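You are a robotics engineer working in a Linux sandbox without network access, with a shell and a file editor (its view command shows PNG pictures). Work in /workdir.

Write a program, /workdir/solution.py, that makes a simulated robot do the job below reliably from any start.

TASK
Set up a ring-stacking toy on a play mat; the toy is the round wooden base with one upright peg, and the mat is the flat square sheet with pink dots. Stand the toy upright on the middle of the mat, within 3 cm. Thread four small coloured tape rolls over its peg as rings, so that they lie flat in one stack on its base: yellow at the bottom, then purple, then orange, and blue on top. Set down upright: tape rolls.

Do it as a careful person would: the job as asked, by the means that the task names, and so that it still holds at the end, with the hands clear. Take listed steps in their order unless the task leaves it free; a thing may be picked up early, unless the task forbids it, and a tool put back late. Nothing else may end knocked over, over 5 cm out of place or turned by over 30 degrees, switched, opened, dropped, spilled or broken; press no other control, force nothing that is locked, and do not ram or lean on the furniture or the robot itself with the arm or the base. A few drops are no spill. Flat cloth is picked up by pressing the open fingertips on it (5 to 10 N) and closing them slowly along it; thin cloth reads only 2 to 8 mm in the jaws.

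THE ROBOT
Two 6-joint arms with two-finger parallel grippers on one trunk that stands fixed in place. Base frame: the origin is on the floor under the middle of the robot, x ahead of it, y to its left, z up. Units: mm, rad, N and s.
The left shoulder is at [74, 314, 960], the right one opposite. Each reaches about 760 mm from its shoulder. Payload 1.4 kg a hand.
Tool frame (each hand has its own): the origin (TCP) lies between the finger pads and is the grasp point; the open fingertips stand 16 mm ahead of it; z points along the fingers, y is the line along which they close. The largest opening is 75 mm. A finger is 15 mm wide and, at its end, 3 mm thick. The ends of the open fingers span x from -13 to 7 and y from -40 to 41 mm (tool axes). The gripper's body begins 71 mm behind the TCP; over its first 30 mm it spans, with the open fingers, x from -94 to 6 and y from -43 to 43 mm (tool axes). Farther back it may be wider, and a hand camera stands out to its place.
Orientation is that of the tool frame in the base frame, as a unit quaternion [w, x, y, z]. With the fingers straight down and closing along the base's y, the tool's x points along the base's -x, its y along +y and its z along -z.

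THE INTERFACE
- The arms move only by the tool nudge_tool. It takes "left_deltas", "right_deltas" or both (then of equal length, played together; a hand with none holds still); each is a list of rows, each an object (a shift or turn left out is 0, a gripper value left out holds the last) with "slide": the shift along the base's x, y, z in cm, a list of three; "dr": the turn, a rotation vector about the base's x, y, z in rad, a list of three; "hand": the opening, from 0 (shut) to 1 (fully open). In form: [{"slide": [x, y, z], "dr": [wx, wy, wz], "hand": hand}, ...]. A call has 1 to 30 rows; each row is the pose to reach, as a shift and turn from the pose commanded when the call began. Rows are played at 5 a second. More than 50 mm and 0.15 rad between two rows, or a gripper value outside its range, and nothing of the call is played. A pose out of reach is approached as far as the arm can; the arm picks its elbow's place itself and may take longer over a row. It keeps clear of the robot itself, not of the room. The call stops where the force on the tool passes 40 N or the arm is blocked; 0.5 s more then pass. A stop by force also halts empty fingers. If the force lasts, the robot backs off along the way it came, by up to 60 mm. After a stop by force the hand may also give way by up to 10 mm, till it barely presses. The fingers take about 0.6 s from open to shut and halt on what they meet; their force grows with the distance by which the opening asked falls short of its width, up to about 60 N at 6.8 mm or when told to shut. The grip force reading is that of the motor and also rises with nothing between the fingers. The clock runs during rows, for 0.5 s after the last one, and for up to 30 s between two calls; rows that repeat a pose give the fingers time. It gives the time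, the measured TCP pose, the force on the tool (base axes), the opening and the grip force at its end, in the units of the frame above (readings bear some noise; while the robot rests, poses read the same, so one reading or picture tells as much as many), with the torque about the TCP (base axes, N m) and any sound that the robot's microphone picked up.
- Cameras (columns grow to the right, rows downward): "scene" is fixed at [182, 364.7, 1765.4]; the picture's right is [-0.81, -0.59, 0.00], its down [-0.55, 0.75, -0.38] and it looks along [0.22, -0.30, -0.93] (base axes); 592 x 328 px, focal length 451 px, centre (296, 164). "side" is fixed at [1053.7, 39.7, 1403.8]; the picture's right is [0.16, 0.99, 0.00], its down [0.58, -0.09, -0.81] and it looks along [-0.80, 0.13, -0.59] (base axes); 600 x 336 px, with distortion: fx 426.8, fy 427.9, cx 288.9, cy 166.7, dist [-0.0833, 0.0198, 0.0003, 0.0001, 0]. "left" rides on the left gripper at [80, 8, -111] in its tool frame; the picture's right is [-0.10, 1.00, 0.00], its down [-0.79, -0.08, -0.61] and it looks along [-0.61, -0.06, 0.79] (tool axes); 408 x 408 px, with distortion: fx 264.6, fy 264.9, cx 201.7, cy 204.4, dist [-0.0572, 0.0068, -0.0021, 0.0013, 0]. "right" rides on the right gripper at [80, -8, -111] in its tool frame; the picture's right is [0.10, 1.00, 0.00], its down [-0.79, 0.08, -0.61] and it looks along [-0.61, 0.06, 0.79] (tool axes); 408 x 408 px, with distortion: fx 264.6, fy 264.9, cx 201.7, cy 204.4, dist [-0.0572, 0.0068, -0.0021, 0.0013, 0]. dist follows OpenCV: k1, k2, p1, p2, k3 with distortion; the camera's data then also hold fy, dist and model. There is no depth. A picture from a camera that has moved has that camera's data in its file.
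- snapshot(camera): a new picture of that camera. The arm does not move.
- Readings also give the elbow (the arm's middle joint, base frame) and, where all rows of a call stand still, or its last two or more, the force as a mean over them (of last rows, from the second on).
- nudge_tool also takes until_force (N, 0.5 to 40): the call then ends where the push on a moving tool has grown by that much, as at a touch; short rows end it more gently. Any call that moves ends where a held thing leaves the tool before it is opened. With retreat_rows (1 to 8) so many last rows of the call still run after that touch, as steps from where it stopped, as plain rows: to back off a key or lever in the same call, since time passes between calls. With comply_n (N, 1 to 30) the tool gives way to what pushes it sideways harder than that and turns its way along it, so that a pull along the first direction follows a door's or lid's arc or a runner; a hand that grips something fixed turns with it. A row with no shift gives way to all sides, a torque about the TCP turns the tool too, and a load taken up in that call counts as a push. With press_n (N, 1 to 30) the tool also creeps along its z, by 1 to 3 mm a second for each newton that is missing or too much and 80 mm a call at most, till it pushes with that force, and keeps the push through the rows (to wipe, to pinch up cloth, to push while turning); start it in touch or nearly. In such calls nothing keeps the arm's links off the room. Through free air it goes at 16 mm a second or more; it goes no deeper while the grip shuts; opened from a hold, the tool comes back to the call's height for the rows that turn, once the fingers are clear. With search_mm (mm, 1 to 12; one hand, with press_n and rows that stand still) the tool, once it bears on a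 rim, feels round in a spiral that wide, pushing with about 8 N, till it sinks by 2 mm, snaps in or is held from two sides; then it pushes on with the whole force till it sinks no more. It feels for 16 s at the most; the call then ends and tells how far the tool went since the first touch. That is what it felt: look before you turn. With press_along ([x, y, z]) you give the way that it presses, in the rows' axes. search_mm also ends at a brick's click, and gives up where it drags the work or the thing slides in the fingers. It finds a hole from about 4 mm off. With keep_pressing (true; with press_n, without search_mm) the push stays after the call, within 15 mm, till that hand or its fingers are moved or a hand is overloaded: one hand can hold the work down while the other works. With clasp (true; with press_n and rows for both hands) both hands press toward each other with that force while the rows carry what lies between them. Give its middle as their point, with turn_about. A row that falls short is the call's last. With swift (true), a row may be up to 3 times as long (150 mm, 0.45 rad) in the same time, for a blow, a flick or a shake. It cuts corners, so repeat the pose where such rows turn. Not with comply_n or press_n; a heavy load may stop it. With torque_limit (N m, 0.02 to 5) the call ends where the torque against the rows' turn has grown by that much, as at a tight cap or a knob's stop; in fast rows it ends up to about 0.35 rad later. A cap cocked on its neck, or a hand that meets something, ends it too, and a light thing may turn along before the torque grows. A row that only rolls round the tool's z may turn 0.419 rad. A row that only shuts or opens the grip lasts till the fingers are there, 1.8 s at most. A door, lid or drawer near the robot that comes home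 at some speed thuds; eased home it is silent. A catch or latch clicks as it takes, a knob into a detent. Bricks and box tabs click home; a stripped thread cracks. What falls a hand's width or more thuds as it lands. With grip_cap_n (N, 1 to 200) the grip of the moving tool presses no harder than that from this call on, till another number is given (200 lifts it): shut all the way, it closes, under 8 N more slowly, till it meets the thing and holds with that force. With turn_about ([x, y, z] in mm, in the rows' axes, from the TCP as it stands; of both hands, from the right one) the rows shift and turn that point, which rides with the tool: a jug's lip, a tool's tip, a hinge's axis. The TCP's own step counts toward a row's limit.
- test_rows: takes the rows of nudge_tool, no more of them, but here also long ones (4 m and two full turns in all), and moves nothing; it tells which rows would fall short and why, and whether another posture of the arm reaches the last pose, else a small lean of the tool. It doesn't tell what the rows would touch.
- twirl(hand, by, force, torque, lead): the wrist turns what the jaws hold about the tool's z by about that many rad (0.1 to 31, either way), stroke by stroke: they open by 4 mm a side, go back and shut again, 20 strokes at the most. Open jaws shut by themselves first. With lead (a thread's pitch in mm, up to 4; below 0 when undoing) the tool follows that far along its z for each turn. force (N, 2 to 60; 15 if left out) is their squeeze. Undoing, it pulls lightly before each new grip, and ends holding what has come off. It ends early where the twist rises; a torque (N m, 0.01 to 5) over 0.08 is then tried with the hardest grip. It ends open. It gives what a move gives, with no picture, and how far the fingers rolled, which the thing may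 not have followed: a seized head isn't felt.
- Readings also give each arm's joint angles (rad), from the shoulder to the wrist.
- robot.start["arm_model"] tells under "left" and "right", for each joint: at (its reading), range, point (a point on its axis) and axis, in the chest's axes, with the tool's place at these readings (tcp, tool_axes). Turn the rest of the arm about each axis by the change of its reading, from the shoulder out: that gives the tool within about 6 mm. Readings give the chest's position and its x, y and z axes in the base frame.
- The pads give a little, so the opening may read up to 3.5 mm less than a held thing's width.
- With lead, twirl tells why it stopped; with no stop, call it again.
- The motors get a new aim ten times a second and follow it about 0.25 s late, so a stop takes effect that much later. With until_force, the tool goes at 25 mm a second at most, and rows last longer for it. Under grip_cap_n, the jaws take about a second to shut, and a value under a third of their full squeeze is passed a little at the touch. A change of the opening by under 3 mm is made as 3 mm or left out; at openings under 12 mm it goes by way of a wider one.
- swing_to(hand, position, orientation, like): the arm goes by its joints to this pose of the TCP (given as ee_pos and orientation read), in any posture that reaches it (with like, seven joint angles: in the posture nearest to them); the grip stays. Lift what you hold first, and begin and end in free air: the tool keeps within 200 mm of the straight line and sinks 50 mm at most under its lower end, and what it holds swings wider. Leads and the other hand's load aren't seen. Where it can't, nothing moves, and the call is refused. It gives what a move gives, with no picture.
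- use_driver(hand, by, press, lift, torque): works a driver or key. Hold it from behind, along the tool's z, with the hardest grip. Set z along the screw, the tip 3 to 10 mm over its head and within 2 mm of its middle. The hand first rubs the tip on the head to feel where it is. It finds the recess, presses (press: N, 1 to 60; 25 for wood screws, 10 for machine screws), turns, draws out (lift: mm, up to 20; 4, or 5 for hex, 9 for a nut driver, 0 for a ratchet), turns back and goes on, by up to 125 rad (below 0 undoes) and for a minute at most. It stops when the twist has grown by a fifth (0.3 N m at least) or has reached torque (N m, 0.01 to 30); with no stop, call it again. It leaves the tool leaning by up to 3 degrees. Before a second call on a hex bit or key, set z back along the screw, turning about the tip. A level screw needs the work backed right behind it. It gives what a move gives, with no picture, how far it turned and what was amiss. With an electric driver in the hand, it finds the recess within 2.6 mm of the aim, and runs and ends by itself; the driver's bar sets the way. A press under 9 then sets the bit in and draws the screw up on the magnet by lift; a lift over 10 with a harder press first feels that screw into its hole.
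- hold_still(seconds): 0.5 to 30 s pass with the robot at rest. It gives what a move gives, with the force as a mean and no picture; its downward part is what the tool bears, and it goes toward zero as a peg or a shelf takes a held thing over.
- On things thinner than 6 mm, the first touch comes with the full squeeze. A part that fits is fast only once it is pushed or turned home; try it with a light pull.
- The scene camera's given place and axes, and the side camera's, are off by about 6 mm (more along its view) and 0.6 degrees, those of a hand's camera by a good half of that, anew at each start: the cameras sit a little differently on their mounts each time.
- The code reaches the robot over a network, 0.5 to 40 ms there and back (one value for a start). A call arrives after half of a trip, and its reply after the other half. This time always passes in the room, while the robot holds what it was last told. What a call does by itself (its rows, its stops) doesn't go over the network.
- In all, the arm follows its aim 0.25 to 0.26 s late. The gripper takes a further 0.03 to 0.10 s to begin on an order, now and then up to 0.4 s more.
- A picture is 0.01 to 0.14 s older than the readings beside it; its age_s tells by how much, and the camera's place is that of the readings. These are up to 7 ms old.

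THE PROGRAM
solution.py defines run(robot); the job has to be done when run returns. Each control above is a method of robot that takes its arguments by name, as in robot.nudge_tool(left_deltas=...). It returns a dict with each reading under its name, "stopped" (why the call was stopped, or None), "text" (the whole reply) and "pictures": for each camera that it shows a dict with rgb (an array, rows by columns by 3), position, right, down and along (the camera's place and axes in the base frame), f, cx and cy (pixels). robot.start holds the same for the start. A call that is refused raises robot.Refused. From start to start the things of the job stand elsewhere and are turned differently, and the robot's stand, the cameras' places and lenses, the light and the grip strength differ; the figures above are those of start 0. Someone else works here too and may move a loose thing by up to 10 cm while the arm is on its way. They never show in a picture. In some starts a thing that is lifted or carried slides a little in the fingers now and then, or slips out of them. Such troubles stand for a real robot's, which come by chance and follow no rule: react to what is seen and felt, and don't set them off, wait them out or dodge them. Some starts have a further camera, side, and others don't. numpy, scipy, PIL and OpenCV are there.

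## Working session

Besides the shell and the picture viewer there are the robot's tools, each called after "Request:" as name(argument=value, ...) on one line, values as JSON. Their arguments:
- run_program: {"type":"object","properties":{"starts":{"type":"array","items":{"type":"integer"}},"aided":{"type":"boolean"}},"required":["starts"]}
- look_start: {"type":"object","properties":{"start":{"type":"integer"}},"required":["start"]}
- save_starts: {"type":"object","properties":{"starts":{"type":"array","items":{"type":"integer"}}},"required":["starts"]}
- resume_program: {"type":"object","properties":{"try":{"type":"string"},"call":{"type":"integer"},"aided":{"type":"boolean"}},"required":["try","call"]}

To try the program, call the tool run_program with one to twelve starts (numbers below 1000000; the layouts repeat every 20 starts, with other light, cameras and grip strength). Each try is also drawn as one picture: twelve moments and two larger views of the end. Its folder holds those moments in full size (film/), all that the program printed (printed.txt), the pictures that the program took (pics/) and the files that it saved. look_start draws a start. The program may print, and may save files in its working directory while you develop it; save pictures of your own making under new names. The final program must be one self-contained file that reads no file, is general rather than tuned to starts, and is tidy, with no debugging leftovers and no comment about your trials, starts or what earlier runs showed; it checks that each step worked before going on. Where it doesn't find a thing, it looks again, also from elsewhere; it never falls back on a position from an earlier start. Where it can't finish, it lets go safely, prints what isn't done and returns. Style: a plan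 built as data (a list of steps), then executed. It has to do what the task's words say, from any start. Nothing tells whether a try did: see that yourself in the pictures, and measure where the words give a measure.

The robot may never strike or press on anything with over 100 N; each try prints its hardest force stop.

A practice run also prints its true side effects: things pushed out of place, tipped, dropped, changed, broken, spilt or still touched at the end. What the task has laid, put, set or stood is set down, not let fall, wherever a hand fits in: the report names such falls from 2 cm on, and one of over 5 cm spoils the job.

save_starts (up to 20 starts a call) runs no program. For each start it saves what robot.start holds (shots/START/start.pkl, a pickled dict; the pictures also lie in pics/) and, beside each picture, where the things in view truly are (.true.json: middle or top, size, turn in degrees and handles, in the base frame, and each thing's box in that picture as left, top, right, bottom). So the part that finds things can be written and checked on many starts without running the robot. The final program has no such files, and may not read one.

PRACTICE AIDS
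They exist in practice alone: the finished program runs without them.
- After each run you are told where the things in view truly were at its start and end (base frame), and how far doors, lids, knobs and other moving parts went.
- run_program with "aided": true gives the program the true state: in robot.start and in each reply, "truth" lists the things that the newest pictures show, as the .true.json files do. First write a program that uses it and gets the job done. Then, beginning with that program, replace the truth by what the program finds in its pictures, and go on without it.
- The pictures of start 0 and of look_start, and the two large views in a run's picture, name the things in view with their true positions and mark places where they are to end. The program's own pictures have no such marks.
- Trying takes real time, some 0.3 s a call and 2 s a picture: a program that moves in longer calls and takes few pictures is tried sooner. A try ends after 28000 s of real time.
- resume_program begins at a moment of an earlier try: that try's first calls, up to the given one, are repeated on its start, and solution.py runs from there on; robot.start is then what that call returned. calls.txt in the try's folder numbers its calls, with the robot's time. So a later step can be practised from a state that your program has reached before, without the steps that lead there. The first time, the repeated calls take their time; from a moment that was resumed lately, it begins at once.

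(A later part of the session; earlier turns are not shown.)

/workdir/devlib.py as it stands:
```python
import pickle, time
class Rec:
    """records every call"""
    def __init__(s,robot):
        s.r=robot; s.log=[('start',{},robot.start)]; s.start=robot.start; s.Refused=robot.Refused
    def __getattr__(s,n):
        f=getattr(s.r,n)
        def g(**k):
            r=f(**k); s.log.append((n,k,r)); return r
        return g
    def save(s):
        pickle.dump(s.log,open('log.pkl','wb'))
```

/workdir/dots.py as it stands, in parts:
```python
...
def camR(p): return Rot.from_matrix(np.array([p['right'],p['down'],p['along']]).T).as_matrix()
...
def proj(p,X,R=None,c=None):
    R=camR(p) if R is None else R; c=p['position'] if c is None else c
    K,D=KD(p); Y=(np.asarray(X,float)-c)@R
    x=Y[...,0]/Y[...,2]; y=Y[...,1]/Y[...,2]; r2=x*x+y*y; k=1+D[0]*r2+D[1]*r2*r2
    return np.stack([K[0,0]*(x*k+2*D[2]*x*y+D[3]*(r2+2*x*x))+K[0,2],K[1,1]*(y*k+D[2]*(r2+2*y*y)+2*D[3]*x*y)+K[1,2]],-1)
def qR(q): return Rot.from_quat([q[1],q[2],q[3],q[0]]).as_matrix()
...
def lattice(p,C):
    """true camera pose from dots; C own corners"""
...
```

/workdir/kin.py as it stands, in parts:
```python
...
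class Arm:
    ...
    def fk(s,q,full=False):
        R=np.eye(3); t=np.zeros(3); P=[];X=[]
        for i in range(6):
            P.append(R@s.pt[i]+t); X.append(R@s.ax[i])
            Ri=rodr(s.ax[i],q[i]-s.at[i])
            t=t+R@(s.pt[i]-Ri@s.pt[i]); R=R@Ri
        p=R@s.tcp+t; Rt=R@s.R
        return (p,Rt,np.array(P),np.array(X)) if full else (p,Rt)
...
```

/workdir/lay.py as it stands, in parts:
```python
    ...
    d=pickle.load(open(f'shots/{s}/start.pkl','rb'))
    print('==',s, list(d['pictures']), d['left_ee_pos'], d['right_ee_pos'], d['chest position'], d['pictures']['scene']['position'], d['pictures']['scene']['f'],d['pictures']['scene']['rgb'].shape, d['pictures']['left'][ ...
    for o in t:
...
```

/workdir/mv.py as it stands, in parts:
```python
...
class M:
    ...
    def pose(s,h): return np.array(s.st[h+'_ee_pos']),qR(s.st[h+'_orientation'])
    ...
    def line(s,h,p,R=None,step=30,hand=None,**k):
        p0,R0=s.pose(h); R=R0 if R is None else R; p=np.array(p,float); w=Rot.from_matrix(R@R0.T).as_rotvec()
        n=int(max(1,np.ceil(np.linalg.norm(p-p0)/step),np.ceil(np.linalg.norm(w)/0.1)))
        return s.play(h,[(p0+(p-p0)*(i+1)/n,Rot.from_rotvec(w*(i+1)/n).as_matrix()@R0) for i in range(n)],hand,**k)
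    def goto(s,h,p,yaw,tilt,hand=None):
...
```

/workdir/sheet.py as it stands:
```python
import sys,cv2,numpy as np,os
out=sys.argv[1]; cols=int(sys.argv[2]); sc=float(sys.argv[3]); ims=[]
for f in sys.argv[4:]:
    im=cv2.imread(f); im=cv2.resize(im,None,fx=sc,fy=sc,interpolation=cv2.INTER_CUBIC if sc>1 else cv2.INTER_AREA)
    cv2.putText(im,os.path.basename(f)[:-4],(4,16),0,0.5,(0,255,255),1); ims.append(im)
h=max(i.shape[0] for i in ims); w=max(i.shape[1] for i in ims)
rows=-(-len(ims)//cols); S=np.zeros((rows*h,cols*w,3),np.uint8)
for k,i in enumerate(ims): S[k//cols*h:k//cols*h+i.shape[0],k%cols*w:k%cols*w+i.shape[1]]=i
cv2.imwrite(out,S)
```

Request:
run_program(starts=[18,3,11], aided=true)

```text
start 18: the program ran to its end; ended at 112 s after 97 calls; force stops 0; side effects: none; picture: runs/003_start18/film.png
truly, at the start (base frame, mm): tape roll stand middle [461.0, 174.0, 802.0], turned 98.0 degrees; dotted paper sheet middle [405.0, 0.0, 750.0], its own corners [[324.0, 70.0, 750.0], [334.0, -81.0, 750.0], [486.0, -71.0, 750.0], [476.0, 81.0, 750.0]], 100% lying open; washi tape roll middle [308.0, 154.0, 757.0], turned -173.0 degrees; peg of the tape roll stand top [461.0, 174.0, 762.0], turned 98.0 degrees; washi tape roll middle [300.0, -199.0, 757.0], turned -125.0 degrees; washi tape roll middle [408.0, -269.0, 757.0], turned -23.0 degrees; washi tape roll middle [464.0, -153.0, 757.0], turned -162.0 degrees; journal pen middle [562.0, -179.0, 756.0], turned 2.0 degrees; pen cap middle [566.0, -236.0, 756.0], turned 2.0 degrees; tweezer leg middle [626.0, -67.0, 754.0], turned to -0.0 degrees (shut 0.0, open 3.0); tweezers middle [634.0, -72.0, 750.0], turned -47.0 degrees; brayer drum middle [575.0, 85.0, 763.0], turned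 to -0.0 degrees (shut 0.0, open 360.0); album ring middle [626.0, -268.0, 752.0], turned -90.0 degrees; album ring half middle [627.0, -298.0, 752.0], turned to 0.0 degrees (shut 0.0, open 100.0)
truly, at the end (base frame, mm): tape roll stand middle [461.0, 174.0, 802.0], turned 98.0 degrees; dotted paper sheet middle [405.0, 0.0, 750.0], its own corners [[324.0, 70.0, 750.0], [334.0, -81.0, 750.0], [486.0, -71.0, 750.0], [476.0, 81.0, 750.0]], 100% lying open; washi tape roll middle [308.0, 154.0, 757.0], turned -173.0 degrees; peg of the tape roll stand top [461.0, 174.0, 762.0], turned 98.0 degrees; washi tape roll middle [300.0, -199.0, 757.0], turned -125.0 degrees; washi tape roll middle [408.0, -269.0, 757.0], turned -23.0 degrees; washi tape roll middle [464.0, -153.0, 757.0], turned -162.0 degrees; brayer drum middle [575.0, 85.0, 763.0], turned to -0.0 degrees (shut 0.0, open 360.0); brayer roller middle [575.0, 155.0, 758.0], turned -90.0 degrees; journal pen middle [562.0, -179.0, 756.0], turned 2.0 degrees; tweezer leg middle [626.0, -67.0, 754.0], turned to -0.0 degrees (shut 0.0, open 3.0); tweezers middle [634.0, -72.0, 750.0], turned -47.0 degrees; pen cap middle [566.0, -236.0, 756.0], turned 2.0 degrees; washi tape strip middle [674.0, 76.0, 750.0], its own corners [[667.0, 108.0, 750.0], [666.0, 46.0, 750.0], [681.0, 45.0, 750.0], [682.0, 107.0, 750.0]], 100% lying open; metal charm middle [678.0, -116.0, 752.0], turned -94.0 degrees; leaf-shaped ink pad lid middle [677.0, -148.0, 763.0], turned -117.0 degrees
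truly, parts that move: tweezer leg turns from 0 (shut) to 3 (open) degrees: -0 at the start, -0 to -0 on the way, -0 at the end; brayer drum turns from 0 (shut) to 360 (open) degrees: -0 at the start, -0 to -0 on the way, -0 at the end; album ring half turns from 0 (shut) to 100 (open) degrees: 0 at the start, 0 to 0 on the way, 0 at the end; tape runner roller turns from 0 (shut) to 360 (open) degrees: -0 at the start, -0 to -0 on the way, -0 at the end
76257561895929 4.759077545412396
left [373. -11. 890.] err [ 0.3 -4.   1.5] [-0.6 -0.2 -0.7] F [-5.5, 9.5, -0.7] None t 55.5 75.0 0.1 []
left [280. -55. 906.] err [ 2.7  0.4 -7.6] [ 1.1 -0.2  0.2] F [5.5, -6.4, -0.4] None t 59.0 75.0 0.0 []
unreachable left [355.85178942   8.32287869 896.49939279] 56.14483694668559 -14.051965911186976
left [421.  72. 901.] err [-2.5 -1.   1.1] [ 0.7  0.8 -0.1] F [1.5, -1.2, 1.0] None t 62.7 75.0 0.1 []
left [358.  50. 952.] err [-0.1  0.9  5.1] [-1.1 -0.6 -0.5] F [-7.1, 7.5, -2.9] None t 64.4 75.0 0.1 []
left [385.   9. 894.] err [-0.5 -0.1 -5.4] [ 1.1  0.7 -0.5] F [4.5, -4.4, 0.6] None t 68.0 75.0 0.0 []
left [383.  49. 930.] err [0.4 0.  7. ] [-1.3 -1.1  0.7] F [-0.8, -0.3, -0.2] None t 68.9 75.0 0.1 []
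left [406. 112. 918.] err [-0.   0.  -5.7] [0.8 1.2 0. ] F [6.8, -3.2, 0.5] None t 70.2 75.0 0.1 []
unreachable left [443.9305477  -34.17634501 888.27660016] -67.46972700585845 1.3373962417121525
left [302.   6. 884.] err [ 0.2 -0.8  3.9] [-0.8 -0.4 -0.1] F [-1.2, 2.1, -1.0] None t 73.8 75.0 0.0 []
left [433.  87. 909.] err [-0.4 -1.7  2. ] [-0.6 -0.9 -0.1] F [3.6, -2.4, 1.7] None t 76.5 75.0 0.0 []
left [391.  21. 933.] err [ 2.4  3.  -6.6] [ 1.2  1.  -0.1] F [3.4, -1.9, -0.4] None t 77.7 75.0 0.1 []
left [300.   3. 930.] err [-0.5 -0.6  0.1] [ 0.9  0.2 -0.4] F [2.0, -2.1, 0.3] None t 83.8 75.0 0.0 []
left [352.  21. 928.] err [-0.6  0.5  0.7] [-0.  -0.  -0.1] F [3.9, -4.8, 1.2] None t 85.6 75.0 0.0 []
left [300. 400. 980.] err [1.9 0.3 2.5] [ 0.2 -0.6  0.2] F [2.7, 0.0, 2.2] None t 88.9 75.0 0.0 []
right [400. -20. 880.] err [-3.3 -1.7  3.4] [0.6 0.2 0.4] F [-3.7, -3.9, 0.5] None t 92.5 75.0 0.0 []
right [400. -20. 880.] err [2.3 2.4 1.2] [-0.  -0.8 -0.3] F [-10.2, -6.7, -0.4] None t 93.4 75.0 0.2 []
left [400. 130. 900.] err [-1.   0.1  4. ] [ 0.1 -0.2 -0. ] F [-0.9, 2.0, 1.1] None t 97.3 75.0 0.1 []
left [400. 130. 900.] err [-0.4 -1.3 -2. ] [ 0.2 -0.3  0. ] F [-2.9, -0.4, 0.4] None t 98.4 75.0 0.1 []
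right [400. -20. 880.] err [ 0.3  0.6 -0.4] [-0.2  0.3  0.5] F [-3.1, -2.1, 0.1] None t 99.7 44.9 0.2 []
right [400. -20. 880.] err [ 0.7  0.5 -0.7] [-0.2  0.2  0.2] F [1.2, 1.4, 1.3] None t 102.2 15.0 0.1 []
right [400. -20. 880.] err [-1.7 -1.4 -7.9] [-0.5  0.6  0. ] F [7.9, 5.9, 0.0] None t 104.3 0.0 40.4 []
right [400. -20. 880.] err [-0.7 -0.5 -0.1] [ 0.   0.2 -0.2] F [1.6, -0.3, -1.2] None t 106.8 75.0 0.0 []
right [400. -20. 880.] err [ 1.3 -1.  -0.9] [-0.   1.3 -0.6] F [-0.2, -0.9, -0.6] None t 111.7 75.0 0.1 []

start 3: the program ran to its end; ended at 119 s after 97 calls; force stops 0; side effects: none; picture: runs/003_start3/film.png
truly, at the start (base frame, mm): tape roll stand middle [406.0, 288.0, 802.0], turned 143.0 degrees; dotted paper sheet middle [405.0, 50.0, 750.0], its own corners [[324.0, 120.0, 750.0], [334.0, -31.0, 750.0], [486.0, -21.0, 750.0], [476.0, 131.0, 750.0]], 100% lying open; washi tape roll middle [348.0, 169.0, 757.0], turned -46.0 degrees; peg of the tape roll stand top [406.0, 288.0, 762.0], turned 143.0 degrees; washi tape roll middle [392.0, -177.0, 757.0], turned 159.0 degrees; washi tape roll middle [432.0, -286.0, 757.0], turned 164.0 degrees; washi tape roll middle [464.0, -115.0, 757.0], turned -141.0 degrees; journal pen middle [562.0, -129.0, 756.0], turned 2.0 degrees; pen cap middle [566.0, -186.0, 756.0], turned 2.0 degrees; tweezer leg middle [626.0, -17.0, 754.0], turned to -0.0 degrees (shut 0.0, open 3.0); tweezers middle [634.0, -22.0, 750.0], turned -47.0 degrees; brayer drum middle [575.0, 135.0, 763.0], turned to -0.0 degrees (shut 0.0, open 360.0)
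truly, at the end (base frame, mm): tape roll stand middle [406.0, 288.0, 802.0], turned 143.0 degrees; dotted paper sheet middle [405.0, 50.0, 750.0], its own corners [[324.0, 120.0, 750.0], [334.0, -31.0, 750.0], [486.0, -21.0, 750.0], [476.0, 131.0, 750.0]], 100% lying open; washi tape roll middle [348.0, 169.0, 757.0], turned -46.0 degrees; peg of the tape roll stand top [406.0, 288.0, 762.0], turned 143.0 degrees; washi tape roll middle [392.0, -177.0, 757.0], turned 159.0 degrees; washi tape roll middle [432.0, -286.0, 757.0], turned 164.0 degrees; washi tape roll middle [464.0, -115.0, 757.0], turned -141.0 degrees; journal pen middle [562.0, -129.0, 756.0], turned 2.0 degrees; brayer drum middle [575.0, 135.0, 763.0], turned to -0.0 degrees (shut 0.0, open 360.0); brayer roller middle [575.0, 205.0, 758.0], turned -90.0 degrees; tweezer leg middle [626.0, -17.0, 754.0], turned to -0.0 degrees (shut 0.0, open 3.0); tweezers middle [634.0, -22.0, 750.0], turned -47.0 degrees; pen cap middle [566.0, -186.0, 756.0], turned 2.0 degrees; leaf-shaped ink pad lid middle [677.0, -98.0, 763.0], turned -117.0 degrees; leaf-shaped ink pad middle [677.0, -98.0, 757.0], turned -117.0 degrees; washi tape strip middle [674.0, 126.0, 750.0], its own corners [[667.0, 158.0, 750.0], [666.0, 96.0, 750.0], [681.0, 95.0, 750.0], [682.0, 157.0, 750.0]], 100% lying open
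truly, parts that move: tweezer leg turns from 0 (shut) to 3 (open) degrees: -0 at the start, -0 to -0 on the way, -0 at the end; brayer drum turns from 0 (shut) to 360 (open) degrees: -0 at the start, -0 to -0 on the way, -0 at the end; album ring half turns from 0 (shut) to 100 (open) degrees: 0 at the start, 0 to 0 on the way, 0 at the end
 1.1  0.7 -0.6] F [2.3, 0.3, -0.1] None t 57.9 74.9 0.0 []
left [300.  53. 930.] err [ 1.3 -3.7 -0.2] [ 0.3 -0.4  0.1] F [5.0, -2.6, 0.5] None t 62.1 74.9 0.0 []
left [304.  33. 905.] err [-2.6  2.2 -0.5] [0.3 0.5 0. ] F [5.4, -5.1, -0.5] None t 63.9 74.9 0.0 []
left [317. 134. 973.] err [-0.4 -2.7  2.1] [-0.5  0.4  0.1] F [0.7, -1.9, 0.1] None t 68.5 74.9 0.1 []
left [362.   3. 967.] err [1.2 3.3 2.5] [-1.   0.3  0.4] F [-5.2, 9.6, -3.9] None t 73.4 74.9 0.1 []
unreachable left [371.02858938  -2.64497852 953.84308556] 58.66876421003013 -0.027384300599695877
left [377. 105. 966.] err [-0.6 -1.6 -4.7] [ 0.8  0.7 -1.2] F [5.2, -4.1, 1.8] None t 77.4 74.9 0.1 []
unreachable left [470.08579545 103.46872372 893.81620728] 50.95828402159813 -11.33049332856242
left [416.  82. 891.] err [1.1 2.4 4.8] [-0.4  0.1  1.1] F [-5.5, 3.7, -2.1] None t 82.4 74.9 0.1 []
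left [483.  87. 904.] err [-0.7 -3.3  2.1] [-0.4 -0.5 -0.6] F [1.5, -0.5, 1.4] None t 84.0 74.9 0.1 []
left [376. 143. 959.] err [ 0.  -0.4 -5.8] [-0.3  1.2 -0.5] F [6.2, -2.4, 1.7] None t 86.5 74.9 0.0 []
unreachable left [378.17319105 -25.21655324 976.59796005] -7.515038917848884 -2.5790011823462002
left [303. 166. 957.] err [3.8 1.2 2.3] [ 0.  -1.   0.4] F [-0.4, 3.2, -0.8] None t 89.9 74.9 0.0 []
unreachable left [505.87966036  50.71772621 938.9173774 ] -98.04302414110823 7.23517868441558
left [277.  33. 977.] err [-3.6  1.1  0.2] [-0.5  0.6 -0.2] F [-2.2, 4.5, -1.7] None t 92.7 74.9 0.0 []
left [300. 400. 980.] err [ 1.5 -0.9 -0.2] [0.6 0.4 0.1] F [3.2, 0.3, 1.8] None t 95.9 74.9 0.2 []
right [400. -20. 880.] err [-3.1  0.4  2.5] [0.8 0.  0.6] F [-7.6, -7.6, -1.7] None t 99.6 74.9 0.0 []
right [400. -20. 880.] err [1.7 0.6 0.9] [-0.3 -0.8 -0.3] F [-7.2, -4.1, -1.5] None t 100.5 74.9 0.1 []
left [400. 130. 900.] err [1.  1.9 5.5] [-0.6 -0.6  0.5] F [-0.9, 1.0, 2.3] None t 104.5 74.9 0.1 []
left [400. 130. 900.] err [-2.4 -1.7 -4.2] [ 0.3 -0.  -0.5] F [-5.7, -1.0, -0.8] None t 105.6 74.9 0.1 []
right [400. -20. 880.] err [0.6 0.3 0.5] [-0.2  0.2  0.2] F [-3.3, -2.8, -0.2] None t 106.9 44.8 0.1 []
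right [400. -20. 880.] err [-0.4  0.2 -4.1] [-0.2  0.3  0.1] F [1.9, 1.4, 0.0] None t 109.5 14.8 0.1 []
right [400. -20. 880.] err [-0.6  0.1 -3.2] [-0.   0.5 -0.1] F [3.7, 4.0, 0.4] None t 112.1 0.0 44.4 []
right [400. -20. 880.] err [-1.  -1.1 -2.7] [-0.2  0.6 -0.1] F [1.1, 1.3, -0.8] None t 114.7 74.9 0.0 []
right [400. -20. 880.] err [ 2.5 -0.9  2.3] [ 0.1  0.8 -0.4] F [7.1, 6.5, 1.2] None t 119.3 74.9 0.1 []

start 11: the program ran to its end; ended at 120 s after 97 calls; force stops 0; side effects: none; picture: runs/003_start11/film.png
truly, at the start (base frame, mm): tape roll stand middle [441.0, 358.0, 802.0], turned 177.0 degrees; dotted paper sheet middle [405.0, 50.0, 750.0], its own corners [[324.0, 120.0, 750.0], [334.0, -31.0, 750.0], [486.0, -21.0, 750.0], [476.0, 131.0, 750.0]], 100% lying open; washi tape roll middle [312.0, 201.0, 757.0], turned -42.0 degrees; peg of the tape roll stand top [441.0, 358.0, 762.0], turned 177.0 degrees; washi tape roll middle [388.0, -126.0, 757.0], turned 31.0 degrees; washi tape roll middle [428.0, -268.0, 757.0], turned 84.0 degrees; washi tape roll middle [507.0, -165.0, 757.0], turned -154.0 degrees; journal pen middle [562.0, -129.0, 756.0], turned 2.0 degrees; pen cap middle [566.0, -186.0, 756.0], turned 2.0 degrees; brayer drum middle [575.0, 135.0, 763.0], turned to -0.0 degrees (shut 0.0, open 360.0); tweezer leg middle [626.0, -17.0, 754.0], turned to -0.0 degrees (shut 0.0, open 3.0); tweezers middle [634.0, -22.0, 750.0], turned -47.0 degrees
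truly, at the end (base frame, mm): tape roll stand middle [441.0, 358.0, 802.0], turned 177.0 degrees; dotted paper sheet middle [405.0, 50.0, 750.0], its own corners [[324.0, 120.0, 750.0], [334.0, -31.0, 750.0], [486.0, -21.0, 750.0], [476.0, 131.0, 750.0]], 100% lying open; washi tape roll middle [312.0, 201.0, 757.0], turned -42.0 degrees; peg of the tape roll stand top [441.0, 358.0, 762.0], turned 177.0 degrees; washi tape roll middle [388.0, -126.0, 757.0], turned 31.0 degrees; washi tape roll middle [428.0, -268.0, 757.0], turned 84.0 degrees; washi tape roll middle [507.0, -165.0, 757.0], turned -154.0 degrees; brayer drum middle [575.0, 135.0, 763.0], turned to -0.0 degrees (shut 0.0, open 360.0); journal pen middle [562.0, -129.0, 756.0], turned 2.0 degrees; brayer roller middle [575.0, 205.0, 758.0], turned -90.0 degrees; tweezer leg middle [626.0, -17.0, 754.0], turned to -0.0 degrees (shut 0.0, open 3.0); pen cap middle [566.0, -186.0, 756.0], turned 2.0 degrees; tweezers middle [634.0, -22.0, 750.0], turned -47.0 degrees; leaf-shaped ink pad lid middle [677.0, -98.0, 763.0], turned -117.0 degrees; metal charm middle [678.0, -66.0, 752.0], turned -94.0 degrees; leaf-shaped ink pad middle [677.0, -98.0, 757.0], turned -117.0 degrees
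truly, parts that move: brayer drum turns from 0 (shut) to 360 (open) degrees: -0 at the start, -0 to -0 on the way, -0 at the end; tweezer leg turns from 0 (shut) to 3 (open) degrees: -0 at the start, -0 to -0 on the way, -0 at the end; album ring half turns from 0 (shut) to 100 (open) degrees: 0 at the start, 0 to 0 on the way, 0 at the end; tape runner roller turns from 0 (shut) to 360 (open) degrees: -0 at the start, -0 to -0 on the way, -0 at the end
3] F [5.3, -3.2, 1.8] None t 58.3 74.9 0.1 []
left [300.  53. 930.] err [-0.6 -0.2 -0. ] [ 0.3 -0.3 -0.2] F [0.2, -0.2, -0.7] None t 62.5 74.9 0.0 []
left [304.  33. 905.] err [-0.6 -0.4  0.5] [0.1 0.6 0. ] F [3.0, -0.8, 0.1] None t 64.3 74.9 0.2 []
left [317. 134. 973.] err [-0.5 -2.2  1.9] [-0.9  0.2 -0.1] F [1.6, -2.8, 1.2] None t 69.0 74.9 0.1 []
left [362.   3. 967.] err [0.9 1.6 3.6] [-1.2  0.2  0.4] F [2.3, -3.5, 1.3] None t 74.2 74.9 0.1 []
unreachable left [371.02858938  -2.64497852 953.84308556] 58.66876421003013 -0.027384300599695877
left [377. 105. 966.] err [-0.   0.5 -5.4] [ 0.9  0.9 -1.3] F [6.0, -3.1, 1.7] None t 78.2 74.9 0.0 []
unreachable left [470.08579545 103.46872372 893.81620728] 50.95828402159813 -11.33049332856242
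left [416.  82. 891.] err [0.2 1.  5.1] [-0.7  0.2  1.1] F [-7.8, 4.6, -1.3] None t 83.3 74.9 0.1 []
left [483.  87. 904.] err [-2.  -1.2  0.2] [ 0.3 -0.4 -0.3] F [-11.4, 4.2, -1.7] None t 84.7 74.9 0.0 []
left [376. 143. 959.] err [ 1.2 -1.  -4.5] [-0.7  0.3 -0.9] F [5.7, -2.1, 1.9] None t 87.3 74.9 0.1 []
unreachable left [378.17319105 -25.21655324 976.59796005] -7.515038917848884 -2.5790011823462002
left [303. 166. 957.] err [ 3.9 -1.1  2.1] [ 0.2 -0.7  0.2] F [2.0, -0.6, -0.5] None t 90.8 74.9 0.1 []
unreachable left [505.87966036  50.71772621 938.9173774 ] -98.04302414110823 7.23517868441558
left [277.  33. 977.] err [-3.8  2.6  0.1] [-0.8  0.2  0.1] F [-2.1, 2.9, -3.1] None t 93.6 74.9 0.1 []
left [300. 400. 980.] err [ 0.8 -0.3  2.4] [0.6 0.4 0.2] F [2.6, 0.3, 2.6] None t 96.8 74.9 0.0 []
right [400. -20. 880.] err [-1.2 -2.4  3.4] [ 0.5 -0.4  0.3] F [-8.1, -6.8, -2.2] None t 100.4 74.9 0.0 []
right [400. -20. 880.] err [0.7 2.2 0.6] [-0.2 -0.3 -0.2] F [-7.0, -5.0, -0.8] None t 101.3 74.9 0.1 []
left [400. 130. 900.] err [-1.   2.6  1.5] [-0.1 -0.1  0.2] F [-2.7, 1.5, 1.2] None t 105.3 74.9 0.0 []
left [400. 130. 900.] err [-0.4 -2.1 -3.4] [ 0.2 -0.2 -0.1] F [-3.6, -0.1, 0.0] None t 106.5 74.9 0.1 []
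right [400. -20. 880.] err [-0.1  0.7 -2.9] [-0.1  0.3  0.1] F [-0.6, -0.4, 0.0] None t 107.7 45.0 0.0 []
right [400. -20. 880.] err [-1.1 -0.2 -3.4] [-0.3  0.5  0.1] F [1.1, 0.9, 0.1] None t 110.4 15.1 0.0 []
right [400. -20. 880.] err [-1.2 -0.7 -3.6] [-0.2  0.3  0.1] F [2.1, 2.6, 0.1] None t 113.1 0.0 42.3 []
right [400. -20. 880.] err [-0.6 -1.3 -1.5] [-0.1  0.3 -0. ] F [3.4, 2.3, -2.4] None t 115.3 74.9 0.0 []
right [400. -20. 880.] err [ 1.9 -0.3  2.2] [ 0.3  0.9 -0.9] F [2.8, 2.0, -1.8] None t 120.1 74.9 0.1 []
```

```bash
cd /workdir; cat > an2.py <<'E'
from dots import *
from kin import Arm
import os
def load(run):
    if os.path.exists(run+'/pnp.pkl'): return pickle.load(open(run+'/pnp.pkl','rb'))
    L=pickle.load(open(run+'/log.pkl','rb'))
    T=L[0][2]['truth']; T=T['things'] if isinstance(T,dict) else T
    C=[t for t in T if 'dotted' in t['name']][0]['own_corners']
    st={}; out={'left':[],'right':[]}
    for i,(n,k,r) in enumerate(L):
        st.update(r); r=st
        if n!='snapshot' or k['camera'] not in('left','right'): continue
        h=k['camera']; p=r['pictures'][h]
        try: o=lattice(p,C)
        except Exception as e: o=None
        if o is None: continue
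        R,c,rms,nn,span,no=o
        if tuple(span)!=(13,13.5) or rms>0.2: continue
        out[h].append(dict(i=i,R=R,c=c,R0=camR(p),c0=p['position'],q=np.array(r[h+'_joint angles'])[[0,1,3,4,5,6]],pt=np.array(r[h+'_ee_pos']),Rt=qR(r[h+'_orientation']),F=r[h+'_force']))
    s={k:v for k,v in L[0][2].items() if k!='pictures'}
    pickle.dump((s,out),open(run+'/pnp.pkl','wb')); return s,out
if __name__=='__main__':
  for run in sys.argv[1:]:
    s,out=load(run)
    for h in out:
        a=Arm(s,h); A=[];Y=[]
        for d in out[h]:
            p,R,P,X=a.fk(d['q'],True)
            dR=d['R']@d['R0'].T; w=Rot.from_matrix(dR).as_rotvec(); tcp=d['c']+dR@(d['pt']-d['c0'])
            J=np.vstack([np.cross(X,d['pt']-P).T,X.T*300])
            Mt=np.vstack([d['Rt'],np.zeros((3,3))])
            Mr=np.vstack([np.cross(d['Rt'].T,d['pt']-d['c0']).T,d['Rt']*300])
            # gravity lever of hand on each joint
            hand=d['pt']+d['Rt']@[-40,0,-150]
            g=np.array([np.cross(hand-P[j],[0,0,-1])@X[j] for j in range(6)])/300
            A.append(np.hstack([J,Mt,Mr,J*g])); Y.append(np.r_[tcp-d['pt'],w*300])
        A=np.vstack(A);Y=np.concatenate(Y)
        for name,sig in(('joint+mount',np.r_[[.05]*6,[3]*3,[.006]*3,[1e-6]*6]),('+grav',np.r_[[.05]*6,[3]*3,[.006]*3,[.03]*6])):
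            x=np.linalg.solve(A.T@A+np.diag(1/sig**2),A.T@Y); r=(Y-A@x).reshape(-1,6)
            print(run[-7:],h,len(r),name,'dq',np.degrees(x[:6]),'mt',x[6:9],'mr',np.degrees(x[9:12]),'g',np.degrees(x[12:]))
            print('      res pos',r[:,:3].std(0),'rot',np.degrees(r[:,3:].std(0)/300),' raw',Y.reshape(-1,6)[:,:3].mean(0),Y.reshape(-1,6)[:,:3].std(0),np.degrees(Y.reshape(-1,6)[:,3:].mean(0)/300))
E
python3 an2.py runs/003_start18 runs/003_start3 runs/003_start11; ls runs/003_start18/pics/*.png | tail -10
```

```text
start18 left 20 joint+mount dq [-0.3   0.13  0.05  0.11 -0.53 -3.82] mt [1.33 0.58 0.76] mr [-0.16  0.14  0.04] g [ 0.  0.  0.  0. -0.  0.]
      res pos [0.7  0.85 0.94] rot [0.16 0.11 0.21]  raw [ 1.39  3.37 -2.36] [2.47 1.59 1.01] [ 0.41 -0.22 -3.31]
start18 left 20 +grav dq [-0.28 -1.22 -0.36  0.2  -0.5  -3.79] mt [1.57 0.73 1.53] mr [-0.15  0.13  0.03] g [0.   1.01 0.32 2.16 0.26 0.05]
      res pos [0.59 0.8  0.65] rot [0.13 0.1  0.21]  raw [ 1.39  3.37 -2.36] [2.47 1.59 1.01] [ 0.41 -0.22 -3.31]
start18 right 19 joint+mount dq [-0.08 -0.45  1.53 -1.1  -0.03  0.19] mt [-0.41  1.46 -4.7 ] mr [ 0.09 -0.32 -0.03] g [0. 0. 0. 0. 0. 0.]
      res pos [0.62 0.9  0.44] rot [0.11 0.13 0.1 ]  raw [-1.09 -0.2   1.69] [1.19 1.13 0.45] [ 0.11 -0.23 -0.24]
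start18 right 19 +grav dq [-0.06 -0.59  0.48 -0.73 -0.04  0.2 ] mt [-0.27  1.26 -3.06] mr [ 0.1  -0.3  -0.03] g [0.   0.09 0.79 2.81 0.38 0.01]
      res pos [0.53 0.84 0.44] rot [0.09 0.08 0.1 ]  raw [-1.09 -0.2   1.69] [1.19 1.13 0.45] [ 0.11 -0.23 -0.24]
_start3 left 18 joint+mount dq [-0.94 -0.46  1.47 -0.63 -2.06  0.72] mt [ 1.41 -2.76 -0.11] mr [-0.14 -0.02  0.08] g [ 0.  0. -0.  0.  0.  0.]
      res pos [0.8  0.9  0.86] rot [0.14 0.09 0.22]  raw [-5.15  2.06 -3.89] [1.98 3.04 1.28] [-1.41  1.41  1.31]
_start3 left 18 +grav dq [-0.94 -0.87  2.37 -0.58 -2.07  0.71] mt [ 1.44 -2.77  0.43] mr [-0.16 -0.    0.08] g [ 0.    0.29 -1.11  1.71  0.35  0.05]
      res pos [0.81 0.88 0.56] rot [0.14 0.1  0.22]  raw [-5.15  2.06 -3.89] [1.98 3.04 1.28] [-1.41  1.41  1.31]
_start3 right 21 joint+mount dq [-0.19  0.28  1.07 -0.13  0.85  0.31] mt [-4.65  3.53 -0.29] mr [ 0.14 -0.17 -0.09] g [ 0. -0.  0.  0.  0.  0.]
      res pos [0.96 0.97 0.62] rot [0.11 0.11 0.14]  raw [ 2.74 -1.24 -5.37] [2.45 1.67 0.47] [-1.51  0.11 -0.54]
_start3 right 21 +grav dq [-0.18  0.8  -0.32  0.16  0.82  0.32] mt [-4.34  3.3   0.86] mr [ 0.16 -0.2  -0.08] g [ 0.   -0.34  1.2   1.06  0.39  0.01]
      res pos [0.92 0.95 0.42] rot [0.1  0.07 0.14]  raw [ 2.74 -1.24 -5.37] [2.45 1.67 0.47] [-1.51  0.11 -0.54]
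start11 left 21 joint+mount dq [-0.75 -0.15  0.2  -0.29 -2.14 -2.53] mt [ 4.73  0.34 -8.21] mr [-0.16 -0.12  0.04] g [0. 0. 0. 0. 0. 0.]
      res pos [0.92 0.81 0.53] rot [0.13 0.08 0.17]  raw [-0.4   3.78  7.15] [4.54 3.28 1.19] [-1.7   0.16 -1.91]
start11 left 21 +grav dq [-0.76 -0.45  0.19 -0.23 -2.14 -2.55] mt [ 4.75  0.33 -7.7 ] mr [-0.17 -0.13  0.04] g [ 0.    0.22 -0.09  1.79  0.34  0.04]
      res pos [0.76 0.84 0.45] rot [0.13 0.07 0.17]  raw [-0.4   3.78  7.15] [4.54 3.28 1.19] [-1.7   0.16 -1.91]
start11 right 21 joint+mount dq [-0.28  0.59  0.57  0.62  1.71  4.51] mt [-2.07 -0.03 -2.54] mr [-0.41 -0.07  0.07] g [ 0. -0.  0.  0.  0.  0.]
      res pos [0.84 1.47 0.67] rot [0.08 0.13 0.13]  raw [ 1.56 -4.67 -3.74] [2.17 1.57 0.74] [-1.49  0.46 -4.89]
start11 right 21 +grav dq [-0.26  1.23 -1.07  0.95  1.68  4.53] mt [-1.71 -0.29 -1.24] mr [-0.39 -0.11  0.08] g [ 0.   -0.41  1.41  1.19  0.31  0.  ]
      res pos [0.78 1.4  0.3 ] rot [0.12 0.07 0.13]  raw [ 1.56 -4.67 -3.74] [2.17 1.57 0.74] [-1.49  0.46 -4.89]
runs/003_start18/pics/088_left.png
runs/003_start18/pics/098_left.png
runs/003_start18/pics/099_right.png
runs/003_start18/pics/102_left.png
runs/003_start18/pics/103_right.png
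runs/003_start18/pics/107_left.png
runs/003_start18/pics/108_right.png
runs/003_start18/pics/111_left.png
runs/003_start18/pics/112_right.png
runs/003_start18/pics/115_left.png
```

```bash
cd /workdir; P=runs/003_start18/pics; python3 sheet.py v/a.png 3 1.4 $P/098_left.png $P/111_left.png $P/115_left.png $P/099_right.png $P/103_right.png $P/108_right.png
```

```text
(no output)
```

View /workdir/v/a.png

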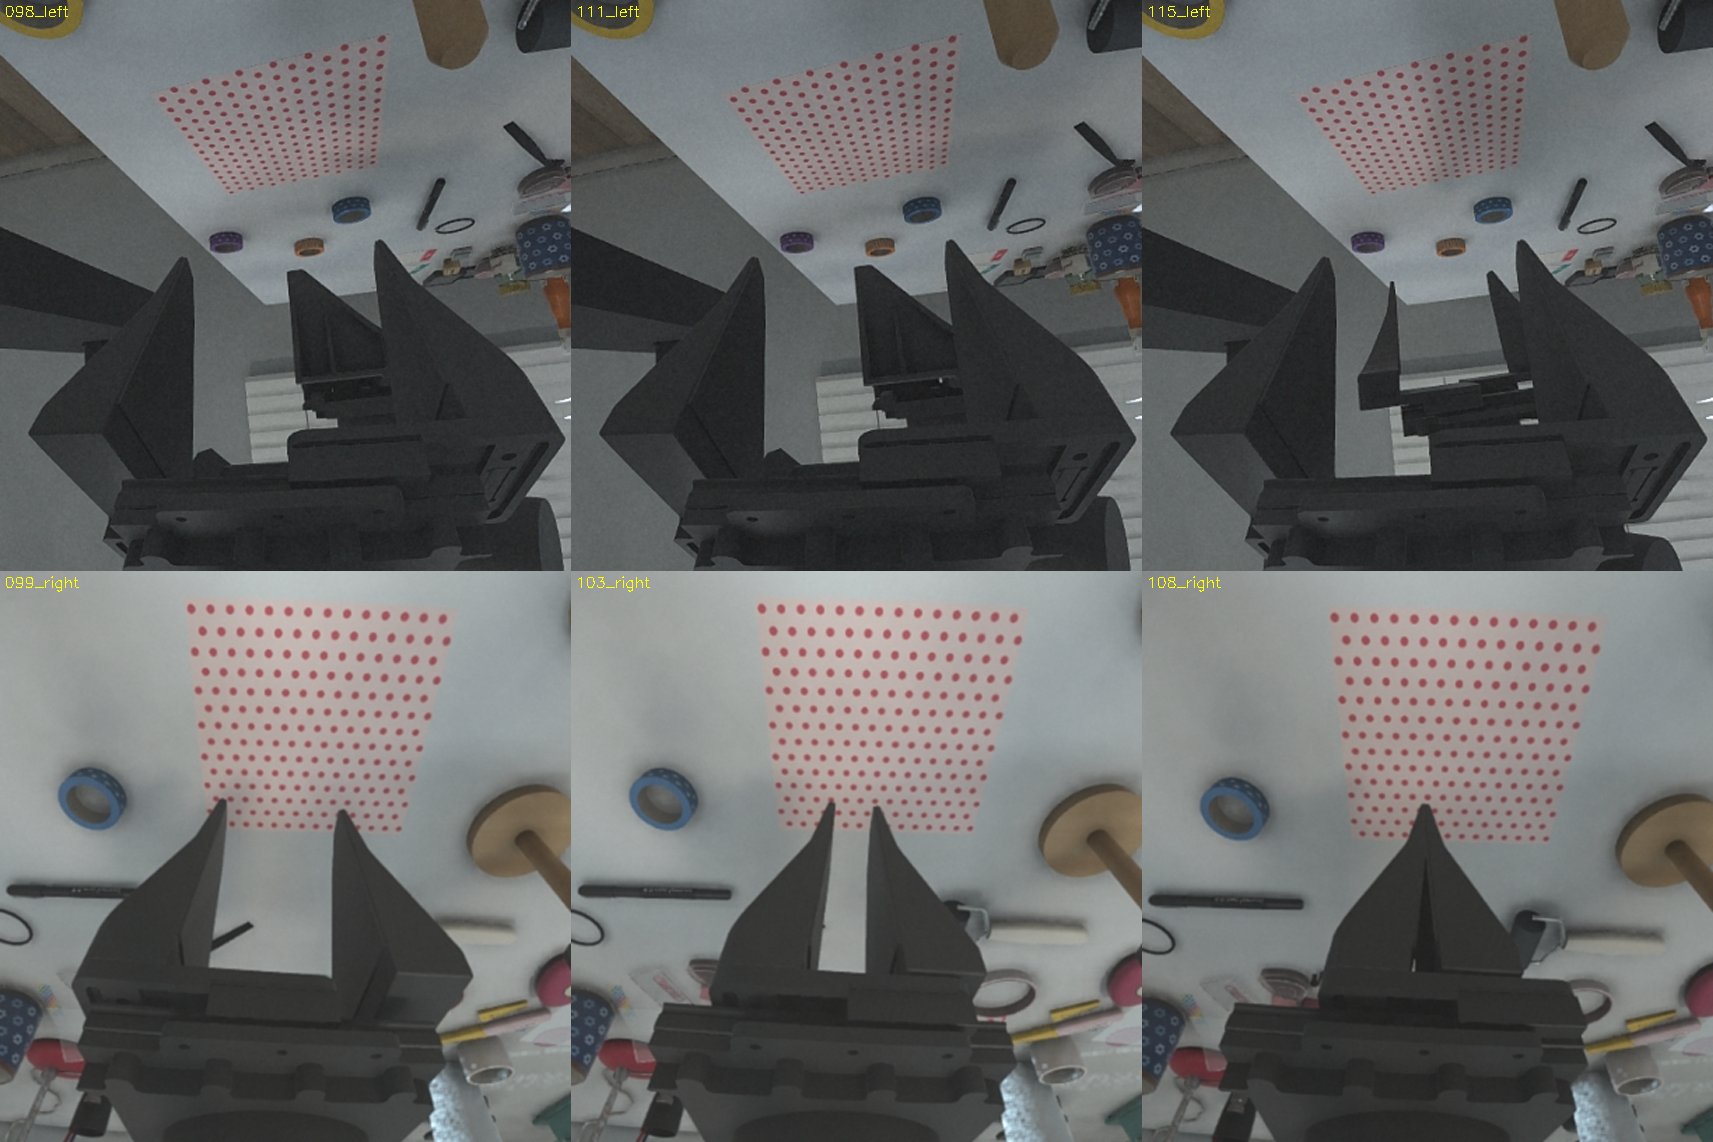

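```bash
cd /workdir; cat > an3.py <<'E'
from an2 import *
run='runs/003_start18'
L=pickle.load(open(run+'/log.pkl','rb'))
s,out=load(run)
def calib(h):
    a=Arm(s,h); A=[];Y=[]
    for d in out[h]:
        p,R,P,X=a.fk(d['q'],True)
        dR=d['R']@d['R0'].T; w=Rot.from_matrix(dR).as_rotvec(); tcp=d['c']+dR@(d['pt']-d['c0'])
        J=np.vstack([np.cross(X,d['pt']-P).T,X.T*300]); Mt=np.vstack([d['Rt'],np.zeros((3,3))]); Mr=np.vstack([np.cross(d['Rt'].T,d['pt']-d['c0']).T,d['Rt']*300])
        A.append(np.hstack([J,Mt,Mr])); Y.append(np.r_[tcp-d['pt'],w*300])
    A=np.vstack(A);Y=np.concatenate(Y); sig=np.r_[[.05]*6,[3]*3,[.006]*3]
    return a,np.linalg.solve(A.T@A+np.diag(1/sig**2),A.T@Y)
cal={h:calib(h) for h in out}
st={}; S=[]
for i,(n,k,r) in enumerate(L):
    st.update(r)
    if n=='snapshot' and k['camera']=='left': S.append(dict(st))
def true(r,h):
    a,x=cal[h]; q=np.array(r[h+'_joint angles'])[[0,1,3,4,5,6]]
    return a.fk(q+x[:6])
ims=[]
for r,half in((S[-3],0),(S[-2],37.5)):
    p=r['pictures']['left']; pl,Rl=true(r,'left'); pr,Rr=true(r,'right')
    R0=qR(r['left_orientation']); ct=R0.T@(p['position']-r['left_ee_pos'])+cal['left'][1][6:9]; Rc=Rl@R0.T@camR(p); c=pl+Rl@ct
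    print(Rr.T@(c-pr))
    g=np.stack(np.meshgrid(np.arange(-110,50,0.25),np.arange(-120,30,0.25)),-1)
    X=pr+np.dstack([g[...,0],np.full(g.shape[:2],half),g[...,1]])@Rr.T
    uv=proj(p,X,Rc,c).astype(np.float32)
    im=cv2.remap(p['rgb'],uv[...,0],uv[...,1],cv2.INTER_CUBIC)[:,:,::-1].copy()
    im=np.clip(im*2.5,0,255).astype(np.uint8)
    for x in range(-100,50,20): cv2.line(im,(int((x+110)*4),0),(int((x+110)*4),600),(0,160,0)); cv2.putText(im,str(x),(int((x+110)*4),12),0,0.4,(0,255,255))
    for z in range(-100,30,20): cv2.line(im,(0,int((z+120)*4)),(640,int((z+120)*4)),(0,160,0)); cv2.putText(im,str(z),(0,int((z+120)*4)),0,0.4,(0,255,255))
    ims.append(im)
cv2.imwrite('v/a.png',np.hstack(ims))
E
python3 an3.py
```

```text
[-16.48 283.19 -61.04]
[-14.38 282.87 -50.8 ]
```

View /workdir/v/a.png

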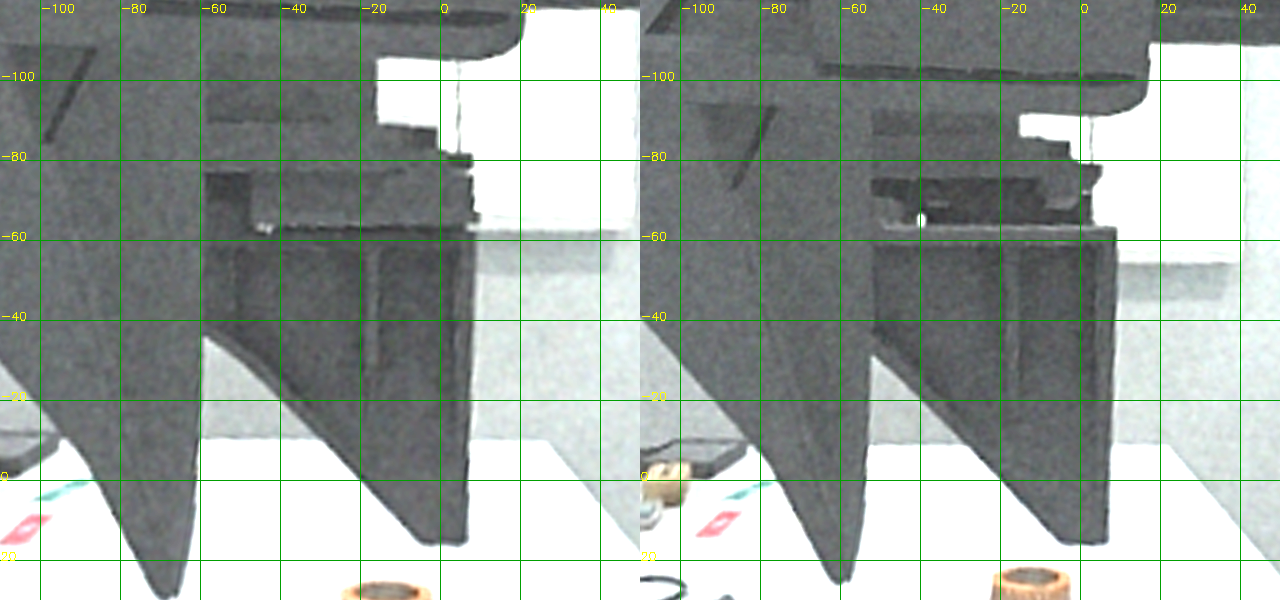

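```bash
cd /workdir; cat > exp3.py <<'E'
import builtins
OUT=open('out.txt','w')
def print(*a): builtins.print(*a,file=OUT,flush=True)
def run(robot):
    robot=Rec(robot)
    try: go(robot)
    finally: robot.save()
def go(robot):
    m=M(robot)
    T=robot.start['truth']; T=T['things'] if isinstance(T,dict) else T
    mat=np.array([t for t in T if 'dotted' in t['name']][0]['centre'])
    stand=np.array([t for t in T if t['name']=='tape roll stand'][0]['centre'])
    rolls=[np.array(t['centre']) for t in T if t['name']=='washi tape roll']
    def steps(h,seq,rep=1,n=1):
        for d in seq:
            p0=m.pose(h)[0]
            r=robot.nudge_tool(**{h+'_deltas':[dict(slide=[x/10*(i+1)/n for x in d]) for i in range(n)]+[dict(slide=[x/10 for x in d])]*(rep-1)}); m.st.update(r); p1=m.pose(h)[0]
            m.st.update(robot.hold_still(seconds=0.5)); p2=m.pose(h)[0]
            m.st.update(robot.hold_still(seconds=1.5)); p3=m.pose(h)[0]
            print(d,'moved',np.round(p1-p0,1),np.round(p2-p1,1),np.round(p3-p2,1),'F',r[h+'_force'])
    for h,yaw,tilt in(('right',0,28),('left',-105,-20)):
        m.goto(h,[mat[0],mat[1],890],yaw,tilt)
        robot.snapshot(camera=h)
        steps(h,[[0,0,0],[0,0,-20],[0,0,-20],[0,0,-20],[0,0,-20],[0,0,-5],[0,0,-2],[0,0,-2],[0,0,2],[0,0,2],[0,0,2],[0,0,2],[0,0,2],[0,0,2],[0,0,20],[0,0,40],[0,0,-20]],n=2)
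        steps(h,[[2,0,0]]*5+[[-2,0,0]]*6+[[0,2,0]]*5+[[0,-2,0]]*6)
        m.line(h,[mat[0],mat[1],900])
        m.goto(h,[300,-400 if h=='right' else 450,980],0,10)
    for r in rolls:
        h='left' if r[1]>50 else 'right'
        for yaw,tilt in ((0,28),(100 if h=='right' else -100,-20)):
            if m.goto(h,[r[0],r[1],900],yaw,tilt):
                robot.snapshot(camera=h)
                m.line(h,[r[0],r[1],830]); robot.snapshot(camera=h)
                m.line(h,[r[0],r[1],900])
    for yaw,tilt in ((0,25),(60,0)):
        if m.goto('left',[stand[0],stand[1],900],yaw,tilt): robot.snapshot(camera='left')
E
(sed '/^if __name__/,$d' kin.py; cat devlib.py mv.py exp3.py) > solution.py
```

```text
(no output)
```

Request:
run_program(starts=[2], aided=true)

```text
start 2: the program ran to its end; ended at 370 s after 281 calls; force stops 0; side effects: none; picture: runs/004_start2/film.png
truly, at the start (base frame, mm): tape roll stand middle [520.0, 324.0, 802.0], turned -113.0 degrees; dotted paper sheet middle [505.0, 50.0, 750.0], its own corners [[424.0, 120.0, 750.0], [434.0, -31.0, 750.0], [586.0, -21.0, 750.0], [576.0, 131.0, 750.0]], 100% lying open; washi tape roll middle [490.0, 164.0, 757.0], turned -48.0 degrees; peg of the tape roll stand top [520.0, 324.0, 762.0], turned -113.0 degrees; washi tape roll middle [455.0, -153.0, 757.0], turned 91.0 degrees; washi tape roll middle [530.0, -287.0, 757.0], turned -4.0 degrees; washi tape roll middle [565.0, -92.0, 757.0], turned 110.0 degrees
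truly, at the end (base frame, mm): tape roll stand middle [520.0, 324.0, 802.0], turned -113.0 degrees; dotted paper sheet middle [505.0, 50.0, 750.0], its own corners [[424.0, 120.0, 750.0], [434.0, -31.0, 750.0], [586.0, -21.0, 750.0], [576.0, 131.0, 750.0]], 100% lying open; washi tape roll middle [490.0, 164.0, 757.0], turned -48.0 degrees; peg of the tape roll stand top [520.0, 324.0, 762.0], turned -113.0 degrees; washi tape roll middle [455.0, -153.0, 757.0], turned 91.0 degrees; washi tape roll middle [530.0, -287.0, 757.0], turned -4.0 degrees; washi tape roll middle [565.0, -92.0, 757.0], turned 110.0 degrees; journal pen middle [662.0, -129.0, 756.0], turned 2.0 degrees; pen cap middle [666.0, -186.0, 756.0], turned 2.0 degrees; tweezer leg middle [726.0, -17.0, 754.0], turned to -0.0 degrees (shut 0.0, open 3.0); tweezers middle [734.0, -23.0, 750.0], turned -47.0 degrees; album ring middle [726.0, -218.0, 752.0], turned -90.0 degrees; brayer roller middle [675.0, 205.0, 758.0], turned -90.0 degrees; leaf-shaped ink pad lid middle [777.0, -98.0, 763.0], turned -117.0 degrees; leaf-shaped ink pad middle [777.0, -98.0, 757.0], turned -117.0 degrees; metal charm middle [778.0, -66.0, 752.0], turned -94.0 degrees
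truly, parts that move: brayer drum turns from 0 (shut) to 360 (open) degrees: -0 at the start, -0 to -0 on the way, -0 at the end; tweezer leg turns from 0 (shut) to 3 (open) degrees: -0 at the start, -0 to -0 on the way, -0 at the end; album ring half turns from 0 (shut) to 100 (open) degrees: 0 at the start, 0 to 0 on the way, 0 at the end; tape runner roller turns from 0 (shut) to 360 (open) degrees: -0 at the start, -0 to -0 on the way, -0 at the end
```

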